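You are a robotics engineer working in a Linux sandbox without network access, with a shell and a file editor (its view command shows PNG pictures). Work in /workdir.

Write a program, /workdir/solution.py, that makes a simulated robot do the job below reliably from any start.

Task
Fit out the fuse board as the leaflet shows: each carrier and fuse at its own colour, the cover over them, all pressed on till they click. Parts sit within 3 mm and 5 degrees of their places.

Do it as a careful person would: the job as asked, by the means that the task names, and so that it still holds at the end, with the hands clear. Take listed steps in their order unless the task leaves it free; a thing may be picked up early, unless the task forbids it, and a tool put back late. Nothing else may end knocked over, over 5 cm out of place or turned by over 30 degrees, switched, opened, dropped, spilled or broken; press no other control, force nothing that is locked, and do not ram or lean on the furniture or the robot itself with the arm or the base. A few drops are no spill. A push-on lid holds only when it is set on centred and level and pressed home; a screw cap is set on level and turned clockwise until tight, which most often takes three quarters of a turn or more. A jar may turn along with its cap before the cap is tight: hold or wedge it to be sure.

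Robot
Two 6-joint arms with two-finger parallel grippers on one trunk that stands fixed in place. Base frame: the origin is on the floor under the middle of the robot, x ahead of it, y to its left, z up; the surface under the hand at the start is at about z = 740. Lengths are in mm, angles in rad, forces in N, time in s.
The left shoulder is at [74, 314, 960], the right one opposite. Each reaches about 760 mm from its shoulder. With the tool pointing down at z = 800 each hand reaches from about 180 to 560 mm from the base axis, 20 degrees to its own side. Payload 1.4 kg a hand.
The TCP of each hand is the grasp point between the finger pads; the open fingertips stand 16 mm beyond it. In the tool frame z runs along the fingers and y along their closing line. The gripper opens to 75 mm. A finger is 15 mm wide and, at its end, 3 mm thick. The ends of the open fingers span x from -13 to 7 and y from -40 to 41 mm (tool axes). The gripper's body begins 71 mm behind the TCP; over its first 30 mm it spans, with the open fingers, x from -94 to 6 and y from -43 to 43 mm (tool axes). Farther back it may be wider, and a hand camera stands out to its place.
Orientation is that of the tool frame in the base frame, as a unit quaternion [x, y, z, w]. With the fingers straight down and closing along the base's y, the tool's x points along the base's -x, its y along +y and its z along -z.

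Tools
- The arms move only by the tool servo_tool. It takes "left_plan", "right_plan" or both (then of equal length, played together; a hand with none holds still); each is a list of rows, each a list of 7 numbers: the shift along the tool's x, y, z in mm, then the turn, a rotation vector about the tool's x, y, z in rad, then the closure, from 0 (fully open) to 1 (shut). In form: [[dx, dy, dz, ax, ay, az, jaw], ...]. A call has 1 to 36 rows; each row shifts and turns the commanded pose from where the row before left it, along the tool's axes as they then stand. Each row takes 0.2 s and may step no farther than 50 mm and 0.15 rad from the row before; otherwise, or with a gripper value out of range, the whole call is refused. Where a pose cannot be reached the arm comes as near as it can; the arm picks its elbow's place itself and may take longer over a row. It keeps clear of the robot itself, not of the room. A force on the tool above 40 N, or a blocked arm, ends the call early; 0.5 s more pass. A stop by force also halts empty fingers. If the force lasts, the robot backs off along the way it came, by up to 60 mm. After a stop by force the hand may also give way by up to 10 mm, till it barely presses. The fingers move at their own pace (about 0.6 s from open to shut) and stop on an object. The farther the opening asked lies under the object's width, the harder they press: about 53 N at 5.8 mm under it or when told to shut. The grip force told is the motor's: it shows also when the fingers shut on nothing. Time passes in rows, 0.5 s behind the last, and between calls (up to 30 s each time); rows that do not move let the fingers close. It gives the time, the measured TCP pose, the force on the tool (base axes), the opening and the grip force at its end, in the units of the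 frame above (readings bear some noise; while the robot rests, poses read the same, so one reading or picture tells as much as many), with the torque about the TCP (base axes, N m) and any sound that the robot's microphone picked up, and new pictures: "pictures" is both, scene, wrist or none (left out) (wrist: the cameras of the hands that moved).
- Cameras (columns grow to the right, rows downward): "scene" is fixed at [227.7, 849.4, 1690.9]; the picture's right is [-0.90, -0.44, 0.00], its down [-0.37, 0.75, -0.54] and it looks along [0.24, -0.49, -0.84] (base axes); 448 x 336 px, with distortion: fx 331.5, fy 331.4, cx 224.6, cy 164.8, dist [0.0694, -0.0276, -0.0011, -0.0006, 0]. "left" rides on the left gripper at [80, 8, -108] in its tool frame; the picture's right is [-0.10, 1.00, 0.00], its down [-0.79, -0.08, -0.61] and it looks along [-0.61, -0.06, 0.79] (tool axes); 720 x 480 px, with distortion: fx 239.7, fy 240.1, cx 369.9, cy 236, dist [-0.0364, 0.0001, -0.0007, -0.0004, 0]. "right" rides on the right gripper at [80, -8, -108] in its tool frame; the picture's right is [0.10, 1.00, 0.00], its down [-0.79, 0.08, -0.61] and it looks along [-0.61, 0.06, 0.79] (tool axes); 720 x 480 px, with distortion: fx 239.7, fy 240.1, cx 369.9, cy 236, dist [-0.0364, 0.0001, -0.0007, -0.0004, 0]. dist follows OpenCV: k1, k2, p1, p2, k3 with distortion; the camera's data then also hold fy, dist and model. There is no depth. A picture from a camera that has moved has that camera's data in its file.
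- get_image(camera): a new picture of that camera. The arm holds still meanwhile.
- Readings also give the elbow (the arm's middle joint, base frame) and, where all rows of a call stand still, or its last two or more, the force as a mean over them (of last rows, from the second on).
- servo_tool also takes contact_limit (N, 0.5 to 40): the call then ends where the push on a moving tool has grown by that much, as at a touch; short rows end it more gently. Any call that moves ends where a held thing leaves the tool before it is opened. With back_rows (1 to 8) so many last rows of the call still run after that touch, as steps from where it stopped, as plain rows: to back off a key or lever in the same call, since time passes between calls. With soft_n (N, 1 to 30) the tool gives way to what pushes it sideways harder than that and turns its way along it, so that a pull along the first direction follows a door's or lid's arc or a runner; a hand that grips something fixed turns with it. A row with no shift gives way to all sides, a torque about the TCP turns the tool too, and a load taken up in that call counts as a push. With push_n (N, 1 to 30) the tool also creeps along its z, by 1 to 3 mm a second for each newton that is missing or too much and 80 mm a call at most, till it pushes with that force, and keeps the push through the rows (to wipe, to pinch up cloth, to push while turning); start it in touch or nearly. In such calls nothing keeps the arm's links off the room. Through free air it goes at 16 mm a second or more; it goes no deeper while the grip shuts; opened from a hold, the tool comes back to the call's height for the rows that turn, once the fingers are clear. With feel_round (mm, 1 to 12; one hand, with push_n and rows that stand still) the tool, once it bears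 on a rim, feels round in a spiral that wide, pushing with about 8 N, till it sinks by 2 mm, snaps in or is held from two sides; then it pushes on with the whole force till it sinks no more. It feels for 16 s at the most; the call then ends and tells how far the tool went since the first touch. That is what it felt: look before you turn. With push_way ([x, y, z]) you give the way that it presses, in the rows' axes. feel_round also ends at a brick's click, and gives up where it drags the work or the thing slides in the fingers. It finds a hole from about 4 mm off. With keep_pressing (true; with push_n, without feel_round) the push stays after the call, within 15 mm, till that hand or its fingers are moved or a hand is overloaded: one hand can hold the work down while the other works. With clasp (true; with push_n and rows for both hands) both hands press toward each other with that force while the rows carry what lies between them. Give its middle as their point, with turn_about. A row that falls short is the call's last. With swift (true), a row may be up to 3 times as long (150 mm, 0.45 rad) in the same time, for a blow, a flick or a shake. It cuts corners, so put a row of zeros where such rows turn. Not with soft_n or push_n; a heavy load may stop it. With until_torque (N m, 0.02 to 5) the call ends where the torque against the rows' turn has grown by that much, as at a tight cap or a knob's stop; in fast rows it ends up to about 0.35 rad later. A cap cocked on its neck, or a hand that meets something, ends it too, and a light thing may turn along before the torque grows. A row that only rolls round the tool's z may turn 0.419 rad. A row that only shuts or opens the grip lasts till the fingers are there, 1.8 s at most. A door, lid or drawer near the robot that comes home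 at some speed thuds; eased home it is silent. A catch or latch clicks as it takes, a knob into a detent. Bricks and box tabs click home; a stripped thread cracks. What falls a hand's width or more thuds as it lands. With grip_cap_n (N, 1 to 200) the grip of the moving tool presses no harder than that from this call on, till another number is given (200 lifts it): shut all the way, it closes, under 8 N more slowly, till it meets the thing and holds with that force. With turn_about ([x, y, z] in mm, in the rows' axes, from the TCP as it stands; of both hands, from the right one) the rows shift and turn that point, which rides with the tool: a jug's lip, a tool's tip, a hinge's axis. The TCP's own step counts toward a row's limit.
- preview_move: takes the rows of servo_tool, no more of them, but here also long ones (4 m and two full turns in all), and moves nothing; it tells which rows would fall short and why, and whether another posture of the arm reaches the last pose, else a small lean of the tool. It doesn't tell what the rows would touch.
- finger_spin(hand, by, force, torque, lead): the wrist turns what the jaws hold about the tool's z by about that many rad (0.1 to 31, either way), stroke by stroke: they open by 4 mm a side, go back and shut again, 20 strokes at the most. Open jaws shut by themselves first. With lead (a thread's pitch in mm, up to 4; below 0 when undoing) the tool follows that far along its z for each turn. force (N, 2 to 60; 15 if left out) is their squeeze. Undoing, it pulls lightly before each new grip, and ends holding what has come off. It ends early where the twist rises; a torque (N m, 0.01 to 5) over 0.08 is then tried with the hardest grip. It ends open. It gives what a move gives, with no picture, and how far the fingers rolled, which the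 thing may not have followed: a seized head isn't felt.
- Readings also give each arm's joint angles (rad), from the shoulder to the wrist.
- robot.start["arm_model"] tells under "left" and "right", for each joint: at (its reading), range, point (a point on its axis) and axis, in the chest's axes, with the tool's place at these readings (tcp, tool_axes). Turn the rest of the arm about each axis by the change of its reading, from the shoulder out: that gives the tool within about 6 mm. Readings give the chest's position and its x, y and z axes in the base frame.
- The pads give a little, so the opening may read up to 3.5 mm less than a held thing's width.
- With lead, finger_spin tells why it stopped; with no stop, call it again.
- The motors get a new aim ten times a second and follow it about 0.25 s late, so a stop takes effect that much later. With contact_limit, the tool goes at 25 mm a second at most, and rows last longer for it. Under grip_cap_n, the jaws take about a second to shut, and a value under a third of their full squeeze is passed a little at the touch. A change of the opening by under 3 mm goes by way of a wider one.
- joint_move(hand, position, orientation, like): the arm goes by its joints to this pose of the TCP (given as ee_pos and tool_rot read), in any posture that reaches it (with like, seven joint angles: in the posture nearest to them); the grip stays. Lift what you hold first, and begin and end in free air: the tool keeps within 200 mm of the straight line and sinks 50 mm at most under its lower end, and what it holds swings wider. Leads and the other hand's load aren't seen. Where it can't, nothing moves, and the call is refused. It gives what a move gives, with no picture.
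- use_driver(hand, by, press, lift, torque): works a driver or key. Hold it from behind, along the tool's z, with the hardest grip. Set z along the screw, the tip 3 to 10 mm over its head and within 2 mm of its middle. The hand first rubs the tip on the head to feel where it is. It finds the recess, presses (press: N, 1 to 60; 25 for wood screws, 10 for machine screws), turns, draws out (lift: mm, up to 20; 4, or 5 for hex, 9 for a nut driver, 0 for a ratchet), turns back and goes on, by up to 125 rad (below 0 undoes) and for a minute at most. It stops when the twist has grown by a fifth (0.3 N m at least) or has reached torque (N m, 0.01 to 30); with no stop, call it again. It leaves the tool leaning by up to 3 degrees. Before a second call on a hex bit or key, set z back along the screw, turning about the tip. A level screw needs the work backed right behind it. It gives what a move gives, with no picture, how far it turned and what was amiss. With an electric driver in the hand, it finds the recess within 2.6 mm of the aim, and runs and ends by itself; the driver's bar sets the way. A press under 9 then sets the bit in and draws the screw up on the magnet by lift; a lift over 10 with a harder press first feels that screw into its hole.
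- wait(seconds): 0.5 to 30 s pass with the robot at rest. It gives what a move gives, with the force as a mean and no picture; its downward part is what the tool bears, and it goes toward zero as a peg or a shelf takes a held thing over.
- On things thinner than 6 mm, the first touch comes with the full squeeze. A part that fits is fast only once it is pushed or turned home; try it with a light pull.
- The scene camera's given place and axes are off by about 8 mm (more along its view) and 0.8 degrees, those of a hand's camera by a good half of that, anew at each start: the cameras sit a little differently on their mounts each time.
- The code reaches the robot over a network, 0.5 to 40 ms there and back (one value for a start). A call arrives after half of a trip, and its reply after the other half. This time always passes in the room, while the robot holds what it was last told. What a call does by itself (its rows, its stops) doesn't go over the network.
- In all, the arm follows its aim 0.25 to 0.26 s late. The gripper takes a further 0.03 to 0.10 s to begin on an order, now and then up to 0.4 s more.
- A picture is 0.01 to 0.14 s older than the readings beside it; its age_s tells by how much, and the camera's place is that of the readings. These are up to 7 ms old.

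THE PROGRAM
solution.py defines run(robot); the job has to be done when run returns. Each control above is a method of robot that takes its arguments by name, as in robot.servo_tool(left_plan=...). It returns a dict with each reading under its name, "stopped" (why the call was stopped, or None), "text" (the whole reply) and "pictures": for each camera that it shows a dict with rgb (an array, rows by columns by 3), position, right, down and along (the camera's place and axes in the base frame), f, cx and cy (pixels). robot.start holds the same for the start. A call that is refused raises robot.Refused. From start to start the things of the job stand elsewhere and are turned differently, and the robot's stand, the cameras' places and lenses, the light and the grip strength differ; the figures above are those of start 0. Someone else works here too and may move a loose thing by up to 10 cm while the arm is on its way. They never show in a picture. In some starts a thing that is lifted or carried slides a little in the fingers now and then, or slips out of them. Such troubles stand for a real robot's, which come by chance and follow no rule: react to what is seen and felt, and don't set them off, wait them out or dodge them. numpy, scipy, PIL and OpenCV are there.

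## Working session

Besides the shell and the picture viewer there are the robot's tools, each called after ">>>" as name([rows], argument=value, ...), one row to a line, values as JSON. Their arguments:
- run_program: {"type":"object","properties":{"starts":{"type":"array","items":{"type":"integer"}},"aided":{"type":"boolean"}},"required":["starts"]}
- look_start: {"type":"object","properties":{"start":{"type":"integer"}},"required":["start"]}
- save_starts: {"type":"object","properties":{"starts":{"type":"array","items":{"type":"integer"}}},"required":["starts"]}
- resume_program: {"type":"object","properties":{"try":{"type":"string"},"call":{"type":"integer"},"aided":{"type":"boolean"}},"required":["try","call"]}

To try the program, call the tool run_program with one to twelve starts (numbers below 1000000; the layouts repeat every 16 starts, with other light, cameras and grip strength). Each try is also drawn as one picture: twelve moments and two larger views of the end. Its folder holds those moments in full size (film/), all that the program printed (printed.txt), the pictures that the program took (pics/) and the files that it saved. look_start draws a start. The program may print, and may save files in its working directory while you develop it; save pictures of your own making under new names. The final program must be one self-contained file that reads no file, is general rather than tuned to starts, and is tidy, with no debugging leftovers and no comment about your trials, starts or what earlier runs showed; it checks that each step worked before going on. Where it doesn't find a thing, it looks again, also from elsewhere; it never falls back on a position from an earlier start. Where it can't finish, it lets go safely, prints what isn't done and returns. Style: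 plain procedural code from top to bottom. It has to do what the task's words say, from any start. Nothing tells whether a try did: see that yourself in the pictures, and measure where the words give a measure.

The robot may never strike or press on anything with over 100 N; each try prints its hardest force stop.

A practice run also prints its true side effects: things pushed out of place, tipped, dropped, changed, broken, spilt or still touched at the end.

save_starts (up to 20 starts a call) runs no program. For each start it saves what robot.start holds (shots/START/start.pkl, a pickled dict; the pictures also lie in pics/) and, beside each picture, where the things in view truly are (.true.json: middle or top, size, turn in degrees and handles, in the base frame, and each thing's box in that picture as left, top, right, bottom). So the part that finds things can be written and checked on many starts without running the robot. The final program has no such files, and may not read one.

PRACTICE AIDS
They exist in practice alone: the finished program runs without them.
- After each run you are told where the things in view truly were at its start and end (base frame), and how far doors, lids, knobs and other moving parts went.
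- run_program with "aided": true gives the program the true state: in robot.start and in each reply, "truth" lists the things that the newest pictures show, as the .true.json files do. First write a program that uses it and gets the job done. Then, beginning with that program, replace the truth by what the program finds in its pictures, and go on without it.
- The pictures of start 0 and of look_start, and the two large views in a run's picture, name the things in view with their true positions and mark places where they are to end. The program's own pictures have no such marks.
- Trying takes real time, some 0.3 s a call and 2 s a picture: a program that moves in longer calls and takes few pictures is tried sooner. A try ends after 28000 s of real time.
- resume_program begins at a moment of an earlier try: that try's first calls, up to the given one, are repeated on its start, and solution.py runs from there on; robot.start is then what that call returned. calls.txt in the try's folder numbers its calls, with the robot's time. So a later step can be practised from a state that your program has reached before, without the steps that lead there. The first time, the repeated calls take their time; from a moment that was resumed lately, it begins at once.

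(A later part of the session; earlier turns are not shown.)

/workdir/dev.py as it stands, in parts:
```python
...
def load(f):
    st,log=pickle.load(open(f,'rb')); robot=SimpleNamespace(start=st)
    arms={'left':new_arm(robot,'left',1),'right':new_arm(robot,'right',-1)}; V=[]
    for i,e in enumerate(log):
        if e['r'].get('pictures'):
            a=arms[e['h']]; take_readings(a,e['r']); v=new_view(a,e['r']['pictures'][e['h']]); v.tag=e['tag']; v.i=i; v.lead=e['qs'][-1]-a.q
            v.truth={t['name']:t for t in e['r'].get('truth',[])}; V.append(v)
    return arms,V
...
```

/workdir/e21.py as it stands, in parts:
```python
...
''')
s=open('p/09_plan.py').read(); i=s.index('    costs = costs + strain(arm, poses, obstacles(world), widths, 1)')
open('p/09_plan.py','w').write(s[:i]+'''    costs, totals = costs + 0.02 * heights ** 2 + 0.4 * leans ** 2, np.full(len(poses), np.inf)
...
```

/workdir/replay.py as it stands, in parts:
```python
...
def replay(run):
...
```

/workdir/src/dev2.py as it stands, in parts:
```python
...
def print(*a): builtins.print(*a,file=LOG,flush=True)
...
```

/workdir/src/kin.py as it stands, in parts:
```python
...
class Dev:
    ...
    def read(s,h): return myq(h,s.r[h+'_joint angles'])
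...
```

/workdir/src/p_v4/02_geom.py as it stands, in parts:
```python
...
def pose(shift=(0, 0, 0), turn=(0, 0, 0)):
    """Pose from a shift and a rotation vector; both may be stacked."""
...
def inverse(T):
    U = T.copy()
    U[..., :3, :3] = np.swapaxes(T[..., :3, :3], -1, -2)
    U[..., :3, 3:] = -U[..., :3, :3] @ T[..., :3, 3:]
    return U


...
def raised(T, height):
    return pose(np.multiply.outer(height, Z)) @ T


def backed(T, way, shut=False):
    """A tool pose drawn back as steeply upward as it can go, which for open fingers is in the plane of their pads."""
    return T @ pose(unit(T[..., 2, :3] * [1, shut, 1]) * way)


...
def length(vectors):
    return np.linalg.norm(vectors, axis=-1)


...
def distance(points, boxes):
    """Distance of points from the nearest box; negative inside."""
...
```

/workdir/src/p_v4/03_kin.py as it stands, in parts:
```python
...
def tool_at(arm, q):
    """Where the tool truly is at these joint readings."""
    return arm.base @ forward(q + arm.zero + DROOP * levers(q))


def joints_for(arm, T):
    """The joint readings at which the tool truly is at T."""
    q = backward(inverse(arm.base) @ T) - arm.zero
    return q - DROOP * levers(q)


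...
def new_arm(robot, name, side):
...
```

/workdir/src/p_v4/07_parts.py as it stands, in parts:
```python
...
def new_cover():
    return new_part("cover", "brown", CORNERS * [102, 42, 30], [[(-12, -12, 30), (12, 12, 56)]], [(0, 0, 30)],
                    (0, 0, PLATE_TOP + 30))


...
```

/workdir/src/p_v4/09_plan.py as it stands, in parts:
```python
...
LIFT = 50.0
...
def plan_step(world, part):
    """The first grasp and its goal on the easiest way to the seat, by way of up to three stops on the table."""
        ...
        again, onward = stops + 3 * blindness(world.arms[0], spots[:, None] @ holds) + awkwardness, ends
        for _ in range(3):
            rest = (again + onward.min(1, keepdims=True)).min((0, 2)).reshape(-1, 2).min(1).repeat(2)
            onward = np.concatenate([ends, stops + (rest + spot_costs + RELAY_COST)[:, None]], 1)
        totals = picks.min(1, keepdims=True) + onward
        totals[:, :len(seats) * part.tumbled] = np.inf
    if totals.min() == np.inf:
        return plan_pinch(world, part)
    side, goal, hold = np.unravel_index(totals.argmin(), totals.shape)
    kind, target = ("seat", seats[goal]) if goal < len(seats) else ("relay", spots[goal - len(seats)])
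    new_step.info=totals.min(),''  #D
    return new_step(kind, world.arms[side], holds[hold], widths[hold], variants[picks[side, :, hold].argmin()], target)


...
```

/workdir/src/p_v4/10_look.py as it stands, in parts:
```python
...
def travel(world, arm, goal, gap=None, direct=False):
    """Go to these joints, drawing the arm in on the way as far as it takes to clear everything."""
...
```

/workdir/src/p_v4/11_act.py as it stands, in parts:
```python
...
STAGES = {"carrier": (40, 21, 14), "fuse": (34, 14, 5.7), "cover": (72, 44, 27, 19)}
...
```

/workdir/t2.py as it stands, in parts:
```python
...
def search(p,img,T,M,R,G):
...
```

```bash
cd /workdir && nproc && ls runs | tail -42 | tr '\n' ' '; cat dev.py; sed -n 845,864p solution.py; sed -n 900,910p solution.py; sed -n 965,1005p solution.py
```

```text
2
061_start208 061_start209 061_start210 061_start211 062_start500 062_start501 062_start502 062_start503 062_start504 062_start505 062_start506 062_start507 063_start501 064_start507 065_start516 065_start517 065_start520 065_start522 066_start212 066_start213 066_start214 066_start215 066_start216 066_start217 066_start218 066_start219 066_start220 066_start221 066_start222 066_start227 068_start223 068_start224 068_start225 068_start226 068_start228 068_start229 068_start230 068_start231 068_start234 068_start235 068_start237 068_start243 import glob,pickle,sys,os
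for f in sorted(glob.glob('/workdir/p/0*.py'))+sorted(glob.glob('/workdir/p/1*.py')): exec(compile(open(f).read(),f,'exec'))
np.set_printoptions(suppress=True,precision=2,linewidth=220)
LOGS=sorted(glob.glob('runs/022*/log.pkl')+glob.glob('runs/014*/log.pkl'),key=lambda f:int(f.split('start')[1].split('/')[0]))
def load(f):
    st,log=pickle.load(open(f,'rb')); robot=SimpleNamespace(start=st)
    arms={'left':new_arm(robot,'left',1),'right':new_arm(robot,'right',-1)}; V=[]
    for i,e in enumerate(log):
        if e['r'].get('pictures'):
            a=arms[e['h']]; take_readings(a,e['r']); v=new_view(a,e['r']['pictures'][e['h']]); v.tag=e['tag']; v.i=i; v.lead=e['qs'][-1]-a.q
            v.truth={t['name']:t for t in e['r'].get('truth',[])}; V.append(v)
    return arms,V
def sheet(ims,cols,name='v/a.png'):
    ims=list(ims)
    while len(ims)%cols: ims.append(ims[0]*0)
    cv2.imwrite(name,np.vstack([np.hstack(ims[i:i+cols]) for i in range(0,len(ims),cols)])[...,::-1])
def crop(v,c,r,size=360,pts=(),text='',img=None):
    s=size/(2*r); M=np.array([[s,0,size/2-s*c[0]],[0,s,size/2-s*c[1]]]); im=cv2.warpAffine(np.uint8(np.clip(v.rgb,0,255)) if img is None else img,M,(size,size),flags=cv2.INTER_CUBIC)
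    for P,col in zip(pts,[(255,0,255),(0,255,255),(255,255,255)]):
        for u in np.reshape(P,(-1,2)): cv2.circle(im,tuple(np.int32((M@np.r_[u,1])*8)),8,col,-1,cv2.LINE_AA,3)
    cv2.putText(im,text,(3,13),0,.45,(255,0,255),1); return im
def ready(f):
    "calibrated views; truth mapped into the calibrated frame"
    arms,V=load(f); c='cal/'+f.split('/')[1]+'.pkl'; os.makedirs('cal',exist_ok=True); w=SimpleNamespace(arms=list(arms.values()))
    for a in w.arms:
        calibrate_camera(a,[v for v in V if v.tag=='survey' and v.arm is a])
        for v in V:
            if v.arm is a and v.tag!='survey': v.rgb*=a.balance
    if not os.path.exists(c):
        W=[]
        for v in V:
            v.camera=tool_at(v.arm,v.q)@v.arm.mount
            if v.tag in('survey','board'):
                fit=search_board(v)
                if fit: v.board=inverse(v.camera)@fit.pose; v.spread=fit.spread; W.append(v)
        calibrate(w,W); print(f,len(W),np.sqrt((w.misses[28:]**2).mean()).round(2),[(a.zero*1000).round() for a in w.arms])
        pickle.dump((w.board,[(a.base,a.zero,a.mount) for a in w.arms]),open(c,'wb'))
    w.board,A=pickle.load(open(c,'rb'))
    for a,(b,z,m) in zip(w.arms,A): a.base,a.zero,a.mount=b,z,m
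    t=[v.truth['slate fuse board'] for v in V if 'slate fuse board' in v.truth][0]
    w.G=w.board@inverse(pose([*t['centre'][:2],0],Z*np.radians(t['yaw']))@pose(Y*9.5))
    for v in V:
        v.camera=tool_at(v.arm,v.q)@v.arm.mount; v.clear=None
        v.true={n:w.G@pose(np.array(t['centre'])-740*Z,Z*np.radians(t['yaw'])) for n,t in v.truth.items()}
    return w,V
def tname(p): return 'clear fuse cover' if p.kind=='cover' else p.colour+(' fuse carrier' if p.kind=='carrier' else ' fuse')
def scene(f):
    w,V=ready(f); U=[v for v in V if v.tag in('survey',)]; w.holders=[]; w.table=find_table(U); w.leaflet=find_leaflet(w.arms,U); find_holders(w,U)
    w.parts=[*map(new_carrier,range(4)),*map(new_fuse,range(4)),new_cover()]
    return w,V,U
def dbg(*a): print(*a)
DEG=np.array([1,1,1,57.3,57.3,57.3])
def views_of(run):
    run=glob.glob('/workdir/runs/'+run)[0]; V=pickle.load(open(run+'/views.pkl','rb')); files=[f for f in sorted(glob.glob(run+"/pics/*.png"),key=lambda f:int(os.path.basename(f).split("_")[0])) if not os.path.basename(f).startswith('000')]
    for v in V: v.file=files[v.pic-1+len(files)-V[-1].pic]
    return {v.pic:v for v in V}
def open_view(v):
    if v.rgb is not None: return v
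    w=v.world; parts=[*map(new_carrier,range(4)),*map(new_fuse,range(4)),new_cover()]
    for p,s in zip(parts,w.parts): vars(p).update(vars(s))
    w.parts=parts
    for a in w.arms: a.load=None if a.load is None else parts[a.load]
    v.arm=[a for a in w.arms if a.name==v.arm][0]; v.rgb=cv2.imread(v.file)[...,::-1]*v.arm.balance; v.true={t['name']:t for t in v.truth or []}
    return v
def outline_px(v,p,T): return project(v,apply(T,part_outline(p,(inverse(T)@v.camera)[:3,3])[0]))
if os.path.exists('/workdir/v/a.png'): os.remove('/workdir/v/a.png')
def revive(w):
    parts=[*map(new_carrier,range(4)),*map(new_fuse,range(4)),new_cover()]
    for p,s in zip(parts,w.parts): vars(p).update(vars(s))
    w.parts=parts
    for a in w.arms: a.load=None if a.load is None else parts[a.load]
    return w


def fixtures(world):
    board = [] if world.board is None else board_boxes(world.board)
    return [PLATFORM] + board + world.leaflet + [(holder.pose, holder.half) for holder in world.holders]


def obstacles(world, *ignored):
    """Boxes for all that is known to stand on the table."""
    ignored = [*ignored, *(arm.load for arm in world.arms)]
    return fixtures(world) + [piece for part in world.parts if part.pose is not None
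                              and not any(part is other for other in ignored) for piece in part_boxes(part, part.pose)]


def nearest_views(views, place):
    """The views that cover a place, the nearest last."""
    return sorted([view for view in views if in_sight(view, place[None])[0]],
                  key=lambda view: -length(view.camera[:3, 3] - place))




def find_table(views):
    """A tall box over the table top, which is grey from its front edge on."""
    greys = [(view.rgb[..., 2] > 0.83 * view.rgb.max(2)) & (view.rgb.min(2) > 0.5 * TABLE_GREY) for view in views]
    bare = mean_over(views, greys, TABLE)
    front = longest_run(bare[abs(TABLE[:, 0, 1] - 400) < 300].mean(0)).start
    corners = TABLE[longest_run(bare[:, front:front + 50].mean(1)), front:]
    return box(np.eye(4), corners[0, 0] - 500 * Z, corners[-1, -1] + 500 * Z)




def search_part(world, part, views, least_score):
    """Look for a part all over the table. Its pose is None if nothing in the views is like enough."""
    marks = apply(world.board, MARKS[[i for i in range(8) if COLOURS[i % 4] == part.colour]])
    others = [piece for other in world.parts if other is not part and other.kind != "cover"
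              and other.pose is not None for piece in part_boxes(other, other.pose)]
    decoys = [(T, half + 4) for T, half in others + world.leaflet]
    decoys += [(pose(place), np.array([21, 21, 4])) for place in marks]
    least, most = {"carrier": (300, 4000), "fuse": (60, 900), "cover": (300, 1400)}[part.kind]
    height, places, fits = part.rests[0][2] + mark(part)[2] + 4, [], []
    for view in views:
        pixels, areas = patches(view, part.colour)
        for pixel, area in zip(pixels, areas):
            place = on_level(view, pixel, height)[0]
            way = (place - view.camera[:3, 3]) @ view.camera[:3, :3]
            if (least < area * way[2] ** 3 / length(way) / view.focal.prod() < most
                    and distance(place, [world.table]) < 0
                    and not behind(on_level(view, pixel, height - 25), view.camera[:3, 3], decoys)[0]):
                places.append((length(way) - area / 100, place, view, pixel))
    tried, solids = [], fixtures(world)
    for _, place, view, pixel in sorted(places, key=lambda entry: entry[0]):
        if len(tried) < 8 and all(length(place - other) > 25 for other in tried):
            tried.append(place)
            eye = view.camera[:3, 3]
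            elsewhere = [other for other in nearest_views(views, place) if length(other.camera[:3, 3] - eye) > 40]
            pair = elsewhere[-1:] + [view]
            fits += [(weigh_guess(part, *guess, pair, solids), pixel, pair)
                     for guess in rest_guesses(part, pixel, view, solids)]
    part.pose = None
    if fits:
        in_vain = np.array([sum(length(fit.pose[:2, 3] - place) < 30 for place in part.sought) for fit, _, _ in fits])
        best, pixel, pair = fits[np.argmax([fit.score for fit, _, _ in fits] - 0.08 * np.minimum(in_vain, 3))]
        if best.score < 0.65 and part.kind != "cover":
            leaning = max([best] + [weigh_guess(part, *guess, pair, solids, tumbled=True) for guess in
                                    tumbled_guesses(part, pixel, pair, solids + others)], key=lambda fit: fit.score)
            if length((abs(leaning.pose[2]) - abs(best.pose[2])) / [0.25, 0.25, 0.25, 7]) > 1:
                best = leaning
        if best.score > least_score:
            part.pose = right_way_up(part, best, pair, solids) if part.kind == "carrier" else best.pose
            part.tumbled = best.tumbled
```

```bash
cd /workdir && mkdir -p W && cat > t202.py <<'E'
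from replay import *
import copy
for run in sys.argv[1:]:
    try:
        w,view,K=replay(run)
    except Exception as e:
        print(run,'ERR',repr(e)); continue
    s=int(run.split('start')[1])
    d=dict(board=w.board,table=w.table,leaflet=w.leaflet,holders=[(h.pose,h.half) for h in w.holders],
           parts=[(p.pose,p.tumbled) for p in w.parts],arms=[(a.base,a.zero,a.mount) for a in w.arms])
    pickle.dump(d,open('W/%d.pkl'%s,'wb')); print(s,w.table[0][:2,3]-w.table[1][:2],w.table[0][:2,3]+w.table[1][:2],flush=True)
E
export OMP_NUM_THREADS=1 OPENBLAS_NUM_THREADS=1
time ( python3 t202.py 068_start228 068_start223 068_start224 068_start225 068_start226 068_start229 068_start230 068_start231 & python3 t202.py 068_start234 068_start235 068_start237 068_start243 066_start216 066_start217 066_start220 066_start222 & wait )
```

```text
234 [ 354. -348.] [946. 916.]
235 [ 310. -396.] [946. 896.]
237 [ 354. -452.] [946. 840.]
243 [ 366. -456.] [946. 844.]
216 [ 206. -396.] [946. 900.]
217 [ 210. -520.] [946. 852.]
220 [ 250. -492.] [946. 800.]
222 [ 262. -492.] [946. 800.]Traceback (most recent call last):
  File "/workdir/t202.py", line 1, in <module>
    from replay import *
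  File "/workdir/replay.py", line 1, in <module>
    from dev import *
  File "/workdir/dev.py", line 66, in <module>
    if os.path.exists('/workdir/v/a.png'): os.remove('/workdir/v/a.png')
                                           ~~~~~~~~~^^^^^^^^^^^^^^^^^^^^
FileNotFoundError: [Errno 2] No such file or directory: '/workdir/v/a.png'

real	2m20.318s
user	2m19.493s
sys	0m1.640s
```

```bash
cd /workdir && export OMP_NUM_THREADS=1 OPENBLAS_NUM_THREADS=1
( python3 t202.py 068_start228 068_start223 068_start224 068_start225 & python3 t202.py 068_start226 068_start229 068_start230 068_start231 & wait )
cat > t203.py <<'E'
from dev import *
def world_of(s):
    d=pickle.load(open('W/%d.pkl'%s,'rb')); st=pickle.load(open('shots/%s/start.pkl'%s,'rb')); robot=SimpleNamespace(start=st)
    w=SimpleNamespace(arms=[new_arm(robot,'left',1),new_arm(robot,'right',-1)],parts=[*map(new_carrier,range(4)),*map(new_fuse,range(4)),new_cover()],board=d['board'],leaflet=d['leaflet'],table=d['table'],holders=[SimpleNamespace(pose=a,half=b) for a,b in d['holders']])
    for a,(b,z,m) in zip(w.arms,d['arms']): a.base,a.zero,a.mount=b,z,m; a.parked=True
    for p,(T,t) in zip(w.parts,d['parts']): p.pose,p.tumbled=T,False
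    return w
PATHS=[]
def follow(arm,path,**o): PATHS.append(path); return True
def simulate(s,kinds=('carrier','fuse','cover')):
    w=world_of(s); edge=w.table[0][0,3]-w.table[1][0]; out=[]
    for kind in ('carrier','fuse','cover'):
        parts=sorted((p for p in w.parts if p.kind==kind),key=lambda part:-min(length((w.board@part.seat-arm.base)[:3,3]) for arm in w.arms))
        for p in parts:
            for _ in range(5):
                if p.pose is None or kind not in kinds: break
                try: st=plan_step(w,p)
                except Trouble as t: out.append((p.name,'TROUBLE')); break
                if st.kind=='pinch': out.append((p.name,'pinch')); break
                a=st.arm; a.q=joints_for(a,backed(p.pose@st.grasp,LIFT,True)); a.load=p; a.grip=inverse(st.hold); a.gap=a.width=st.width; a.jaw=1
                if not np.isfinite(a.q).all(): a.q=joints_for(a,backed(p.pose@st.grasp,LIFT))
                T=w.board@st.target if st.kind=='seat' else st.target
                travel(w,a,joints_for(a,raised(T@st.hold,STAGES[kind][0] if st.kind=='seat' else LIFT))); a.parked=True; a.load=None
                P=(tool_at(a,PATHS[-1])@a.grip)[:,:3,3]
                out.append((p.name,st.kind,a.name[0],int(P[0,0]-edge),int(P[:,0].min()-edge),int(P[-1,0]-edge),int(P[:,2].max()),len(P),int((P[:,0]-edge<35).sum())))
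                p.pose=T
                if st.kind=='seat': break
            p.seated=True; p.pose=w.board@p.seat
    return edge,out
if __name__=='__main__':
    for s in map(int,sys.argv[2:]):
        edge,out=simulate(s,sys.argv[1].split(','))
        ok=[o for o in out if len(o)>2]
        print(s,s%16,'edge',int(edge),'moves',len(ok),'rows',sum(o[7] for o in ok),'risky',sum(o[8] for o in ok),'|',' ; '.join(' '.join(map(str,o)) for o in out if len(o)==2 or o[4]<45 or o[0]=='cover'),flush=True)
E
time ( python3 t203.py carrier,fuse,cover 228 223 224 225 226 229 230 231 & python3 t203.py carrier,fuse,cover 234 235 237 243 216 217 220 222 & wait )
```

```text
226 [ 346. -496.] [946. 800.]
228 [ 298. -488.] [946. 808.]
223 [ 194. -512.] [946. 896.]
229 [ 314. -444.] [946. 856.]
224 [ 262. -400.] [946. 900.]
230 [ 242. -492.] [946. 796.]
225 [ 302. -348.] [946. 916.]
231 [ 318. -444.] [946. 852.]
Traceback (most recent call last):
  File "/workdir/t203.py", line 32, in <module>
    edge,out=simulate(s,sys.argv[1].split(','))
             ~~~~~~~~^^^^^^^^^^^^^^^^^^^^^^^^^^
  File "/workdir/t203.py", line 23, in simulate
    travel(w,a,joints_for(a,raised(T@st.hold,STAGES[kind][0] if st.kind=='seat' else LIFT))); a.parked=True; a.load=None
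    ~~~~~~^^^^^^^^^^^^^^^^^^^^^^^^^^^^^^^^^^^^^^^^^^^^^^^^^^^^^^^^^^^^^^^^^^^^^^^^^^^^^^^^^^
  File "/workdir/p/10_look.py", line 34, in travel
    if not follow(arm, path, gap=gap):
           ~~~~~~^^^^^^^^^^^^^^^^^^^^
  File "/workdir/p/04_move.py", line 65, in follow
    return play(arm, [arm.q + 0.8 * leads[0], *ahead, ahead[-1], path[-1] + 0.5 * leads[-1]], **options)
  File "/workdir/p/04_move.py", line 44, in play
    reply = arm.robot.servo_tool(**{arm.name + "_plan": plan}, pictures="wrist" if picture and not rows else "none")
            ^^^^^^^^^^^^^^^^^^^^
AttributeError: 'types.SimpleNamespace' object has no attribute 'servo_tool'
Traceback (most recent call last):
  File "/workdir/t203.py", line 32, in <module>
    edge,out=simulate(s,sys.argv[1].split(','))
             ~~~~~~~~^^^^^^^^^^^^^^^^^^^^^^^^^^
  File "/workdir/t203.py", line 23, in simulate
    travel(w,a,joints_for(a,raised(T@st.hold,STAGES[kind][0] if st.kind=='seat' else LIFT))); a.parked=True; a.load=None
    ~~~~~~^^^^^^^^^^^^^^^^^^^^^^^^^^^^^^^^^^^^^^^^^^^^^^^^^^^^^^^^^^^^^^^^^^^^^^^^^^^^^^^^^^
  File "/workdir/p/10_look.py", line 34, in travel
    if not follow(arm, path, gap=gap):
           ~~~~~~^^^^^^^^^^^^^^^^^^^^
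  File "/workdir/p/04_move.py", line 65, in follow
    return play(arm, [arm.q + 0.8 * leads[0], *ahead, ahead[-1], path[-1] + 0.5 * leads[-1]], **options)
  File "/workdir/p/04_move.py", line 44, in play
    reply = arm.robot.servo_tool(**{arm.name + "_plan": plan}, pictures="wrist" if picture and not rows else "none")
            ^^^^^^^^^^^^^^^^^^^^
AttributeError: 'types.SimpleNamespace' object has no attribute 'servo_tool'

real	0m2.304s
user	0m3.315s
sys	0m0.299s
```

```bash
cd /workdir && export OMP_NUM_THREADS=1 OPENBLAS_NUM_THREADS=1
sed -i 's/^def simulate/import dev; dev.follow=follow; dev.dbg=lambda *a: None\ndef simulate/' t203.py
time ( timeout 280 python3 t203.py carrier,fuse,cover 228 223 224 225 226 229 230 231 & timeout 280 python3 t203.py carrier,fuse,cover 234 235 237 243 216 217 220 222 & wait )
```

```text
234 10 edge 354 moves 11 rows 216 risky 0 | yellow carrier pinch ; cover relay l 320 84 117 165 30 0 ; cover seat l 117 112 162 135 19 0
228 4 edge 298 moves 14 rows 285 risky 0 | red fuse seat l 43 43 227 98 33 0 ; cover relay r 336 63 63 92 19 0 ; cover seat l 63 57 200 152 18 0
235 11 edge 310 moves 12 rows 281 risky 31 | cover relay l 421 -147 51 310 64 31 ; cover seat l 51 48 201 151 18 0
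223 15 edge 194 moves 10 rows 251 risky 0 | cover relay r 418 277 277 81 12 0 ; cover seat l 276 224 229 132 15 0
237 13 edge 354 moves 13 rows 253 risky 0 | cover relay r 301 51 51 93 19 0 ; cover seat l 51 47 216 139 21 0
224 0 edge 262 moves 10 rows 222 risky 0 | cover relay r 341 231 231 79 17 0 ; cover seat l 231 181 185 133 15 0
225 1 edge 302 moves 11 rows 237 risky 0 | green fuse seat l 40 40 126 98 25 0 ; cover relay l 311 39 59 163 30 0 ; cover seat l 59 59 199 150 15 0
243 3 edge 366 moves 11 rows 220 risky 0 | yellow carrier pinch ; cover relay r 328 72 105 164 26 0 ; cover seat l 107 107 284 120 21 0
216 8 edge 206 moves 9 rows 165 risky 0 | cover seat l 301 271 278 134 22 0
226 2 edge 346 moves 13 rows 239 risky 2 | cover relay r 291 25 59 162 26 2 ; cover seat l 59 57 214 140 20 0
217 9 edge 210 moves 11 rows 212 risky 2 | red fuse seat l 34 34 197 112 16 2 ; cover relay r 260 260 261 81 9 0 ; cover seat l 261 178 178 121 18 0
220 12 edge 250 moves 13 rows 230 risky 0 | cover relay r 374 92 111 160 22 0 ; cover seat l 111 110 255 134 12 0
229 5 edge 314 moves 15 rows 299 risky 0 | cover relay r 385 111 113 100 21 0 ; cover seat l 113 110 251 140 16 0
222 14 edge 262 moves 12 rows 246 risky 0 | blue fuse seat l 45 43 208 117 20 0 ; cover relay r 315 52 77 160 24 0 ; cover seat l 77 77 230 135 14 0
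230 6 edge 242 moves 12 rows 244 risky 0 | cover relay r 410 118 141 164 26 0 ; cover seat l 141 140 298 139 21 0
231 7 edge 318 moves 14 rows 283 risky 0 | cover relay r 346 40 43 123 20 0 ; cover seat l 43 42 214 137 14 0
real	1m50.470s
user	3m20.145s
sys	0m4.586s
```

```bash
cd /workdir && export OMP_NUM_THREADS=1 OPENBLAS_NUM_THREADS=1
cat > t204.py <<'E'
from t203 import *
import inspect as I, re
src=open('p/09_plan.py').read()
ps=re.search(r'def plan_step.*?(?=\n\n\ndef )',src,re.S).group(0).replace('    side, goal, hold =','    TOT.append(round(float(totals.min()),2))\n    side, goal, hold =')
dev.TOT=[]; exec(ps,dev.__dict__)
import t203; t203.plan_step=dev.plan_step
old=dev.free_spots
for s in map(int,sys.argv[1:]):
    for least in (0,90,130):
        def fs(world,part,rests):
            S,C=old(world,part,rests); k=-distance(S[:,:3,3],[world.table])>least; return S[k],C[k]
        dev.free_spots=fs; dev.TOT.clear()
        try: print(s,least,simulate(s,['cover'])[1],dev.TOT,flush=True)
        except Exception as e: print(s,least,repr(e))
E
time ( timeout 280 python3 t204.py 228 225 226 & timeout 280 python3 t204.py 235 237 231 222 & wait )
```

```text
235 0 [('cover', 'relay', 'l', 421, -147, 51, 310, 64, 31), ('cover', 'seat', 'l', 51, 48, 201, 151, 18, 0)] [17.13, 0.53]
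235 90 [('cover', 'relay', 'l', 421, -149, 95, 313, 69, 31), ('cover', 'seat', 'l', 95, 91, 201, 135, 20, 0)] [18.49, 0.58]
235 130 [('cover', 'relay', 'l', 420, 249, 249, 81, 18, 0), ('cover', 'seat', 'l', 248, 187, 201, 147, 17, 0)] [20.28, 3.27]
228 0 [('cover', 'relay', 'r', 336, 63, 63, 92, 19, 0), ('cover', 'seat', 'l', 63, 57, 200, 152, 18, 0)] [6.06, 0.56]
237 0 [('cover', 'relay', 'r', 301, 51, 51, 93, 19, 0), ('cover', 'seat', 'l', 51, 47, 216, 139, 21, 0)] [8.05, 3.44]
237 90 [('cover', 'seat', 'r', 301, 191, 216, 160, 23, 0)] [19.99]
237 130 [('cover', 'seat', 'r', 301, 191, 216, 160, 23, 0)] [19.99]
228 90 [('cover', 'relay', 'l', 337, 107, 129, 163, 32, 0), ('cover', 'seat', 'l', 129, 127, 200, 136, 17, 0)] [7.3, 0.55]
231 0 [('cover', 'relay', 'r', 346, 40, 43, 123, 20, 0), ('cover', 'seat', 'l', 43, 42, 214, 137, 14, 0)] [6.48, 0.6]
228 130 [('cover', 'relay', 'l', 337, 109, 151, 163, 37, 0), ('cover', 'seat', 'l', 151, 146, 200, 136, 20, 0)] [7.31, 0.58]
231 90 [('cover', 'relay', 'r', 346, 252, 263, 101, 24, 0), ('cover', 'relay', 'l', 263, 73, 109, 162, 37, 0), ('cover', 'seat', 'l', 109, 104, 214, 138, 21, 0)] [12.73, 6.13, 0.66]
225 0 [('cover', 'relay', 'l', 311, 39, 59, 163, 30, 0), ('cover', 'seat', 'l', 59, 59, 199, 150, 15, 0)] [5.66, 0.53]
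225 90 [('cover', 'relay', 'l', 311, 115, 125, 163, 27, 0), ('cover', 'seat', 'l', 125, 119, 199, 150, 15, 0)] [5.69, 0.55]
231 130 [('cover', 'relay', 'r', 346, 252, 263, 101, 24, 0), ('cover', 'relay', 'l', 263, 87, 131, 162, 38, 0), ('cover', 'seat', 'l', 131, 126, 214, 138, 23, 0)] [12.76, 6.16, 0.72]
225 130 [('cover', 'relay', 'l', 311, 132, 147, 163, 26, 0), ('cover', 'seat', 'l', 147, 139, 199, 148, 15, 0)] [6.03, 0.55]
226 0 [('cover', 'relay', 'r', 291, 25, 59, 162, 26, 2), ('cover', 'seat', 'l', 59, 57, 214, 140, 20, 0)] [5.63, 1.42]
226 90 [('cover', 'seat', 'r', 291, 193, 214, 157, 22, 0)] [15.75]
226 130 [('cover', 'seat', 'r', 291, 193, 214, 157, 22, 0)] [15.75]
222 0 [('cover', 'relay', 'r', 315, 52, 77, 160, 24, 0), ('cover', 'seat', 'l', 77, 77, 230, 135, 14, 0)] [3.96, 0.56]
222 90 [('cover', 'relay', 'r', 315, 73, 99, 160, 23, 0), ('cover', 'seat', 'l', 99, 97, 230, 149, 13, 0)] [4.42, 0.56]
222 130 [('cover', 'seat', 'r', 315, 215, 230, 160, 19, 0)] [8.76]
real	0m29.504s
user	0m49.621s
sys	0m2.296s
```

```bash
cd /workdir && cmp solution.py runs/068_start243/solution.py && echo "identical to the tested file" && python3 -m py_compile solution.py && echo compiles && grep -nE "open\(|pickle|imwrite|imread|truth|dbg|sleep" solution.py; grep -n "print(" solution.py; for r in runs/068_*; do echo "$r: $(sort -u $r/printed.txt | tr '\n' '|' | cut -c1-260)"; done
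```

```text
identical to the tested file
compiles
1785:            print(f"{part.name}: {trouble}; looking again")
1811:        print(f"Giving up: {trouble}. Not seated:", ", ".join(part.name for part in world.parts if not part.seated))
1819:            print(f"While taking the hands away: {trouble}")
runs/068_start223: 
runs/068_start224: 
runs/068_start225: 
runs/068_start226: 
runs/068_start228: Giving up: a cover could not be seated. Not seated: cover|blue carrier: it slipped out of the fingers; looking again|blue carrier: the fingers did not close on it squarely; looking again|cover: it is no longer where it was; looking again|cover: it is not to be
runs/068_start229: 
runs/068_start230: 
runs/068_start231: green carrier: it slipped out of the fingers; looking again|yellow carrier: it slipped out of the fingers; looking again|
runs/068_start234: yellow fuse: it did not click home; looking again|
runs/068_start235: yellow carrier: it is no longer where it was; looking again|
runs/068_start237: green carrier: it sits askew between the fingers; looking again|
runs/068_start243: green fuse: it is no longer where it was; looking again|
```

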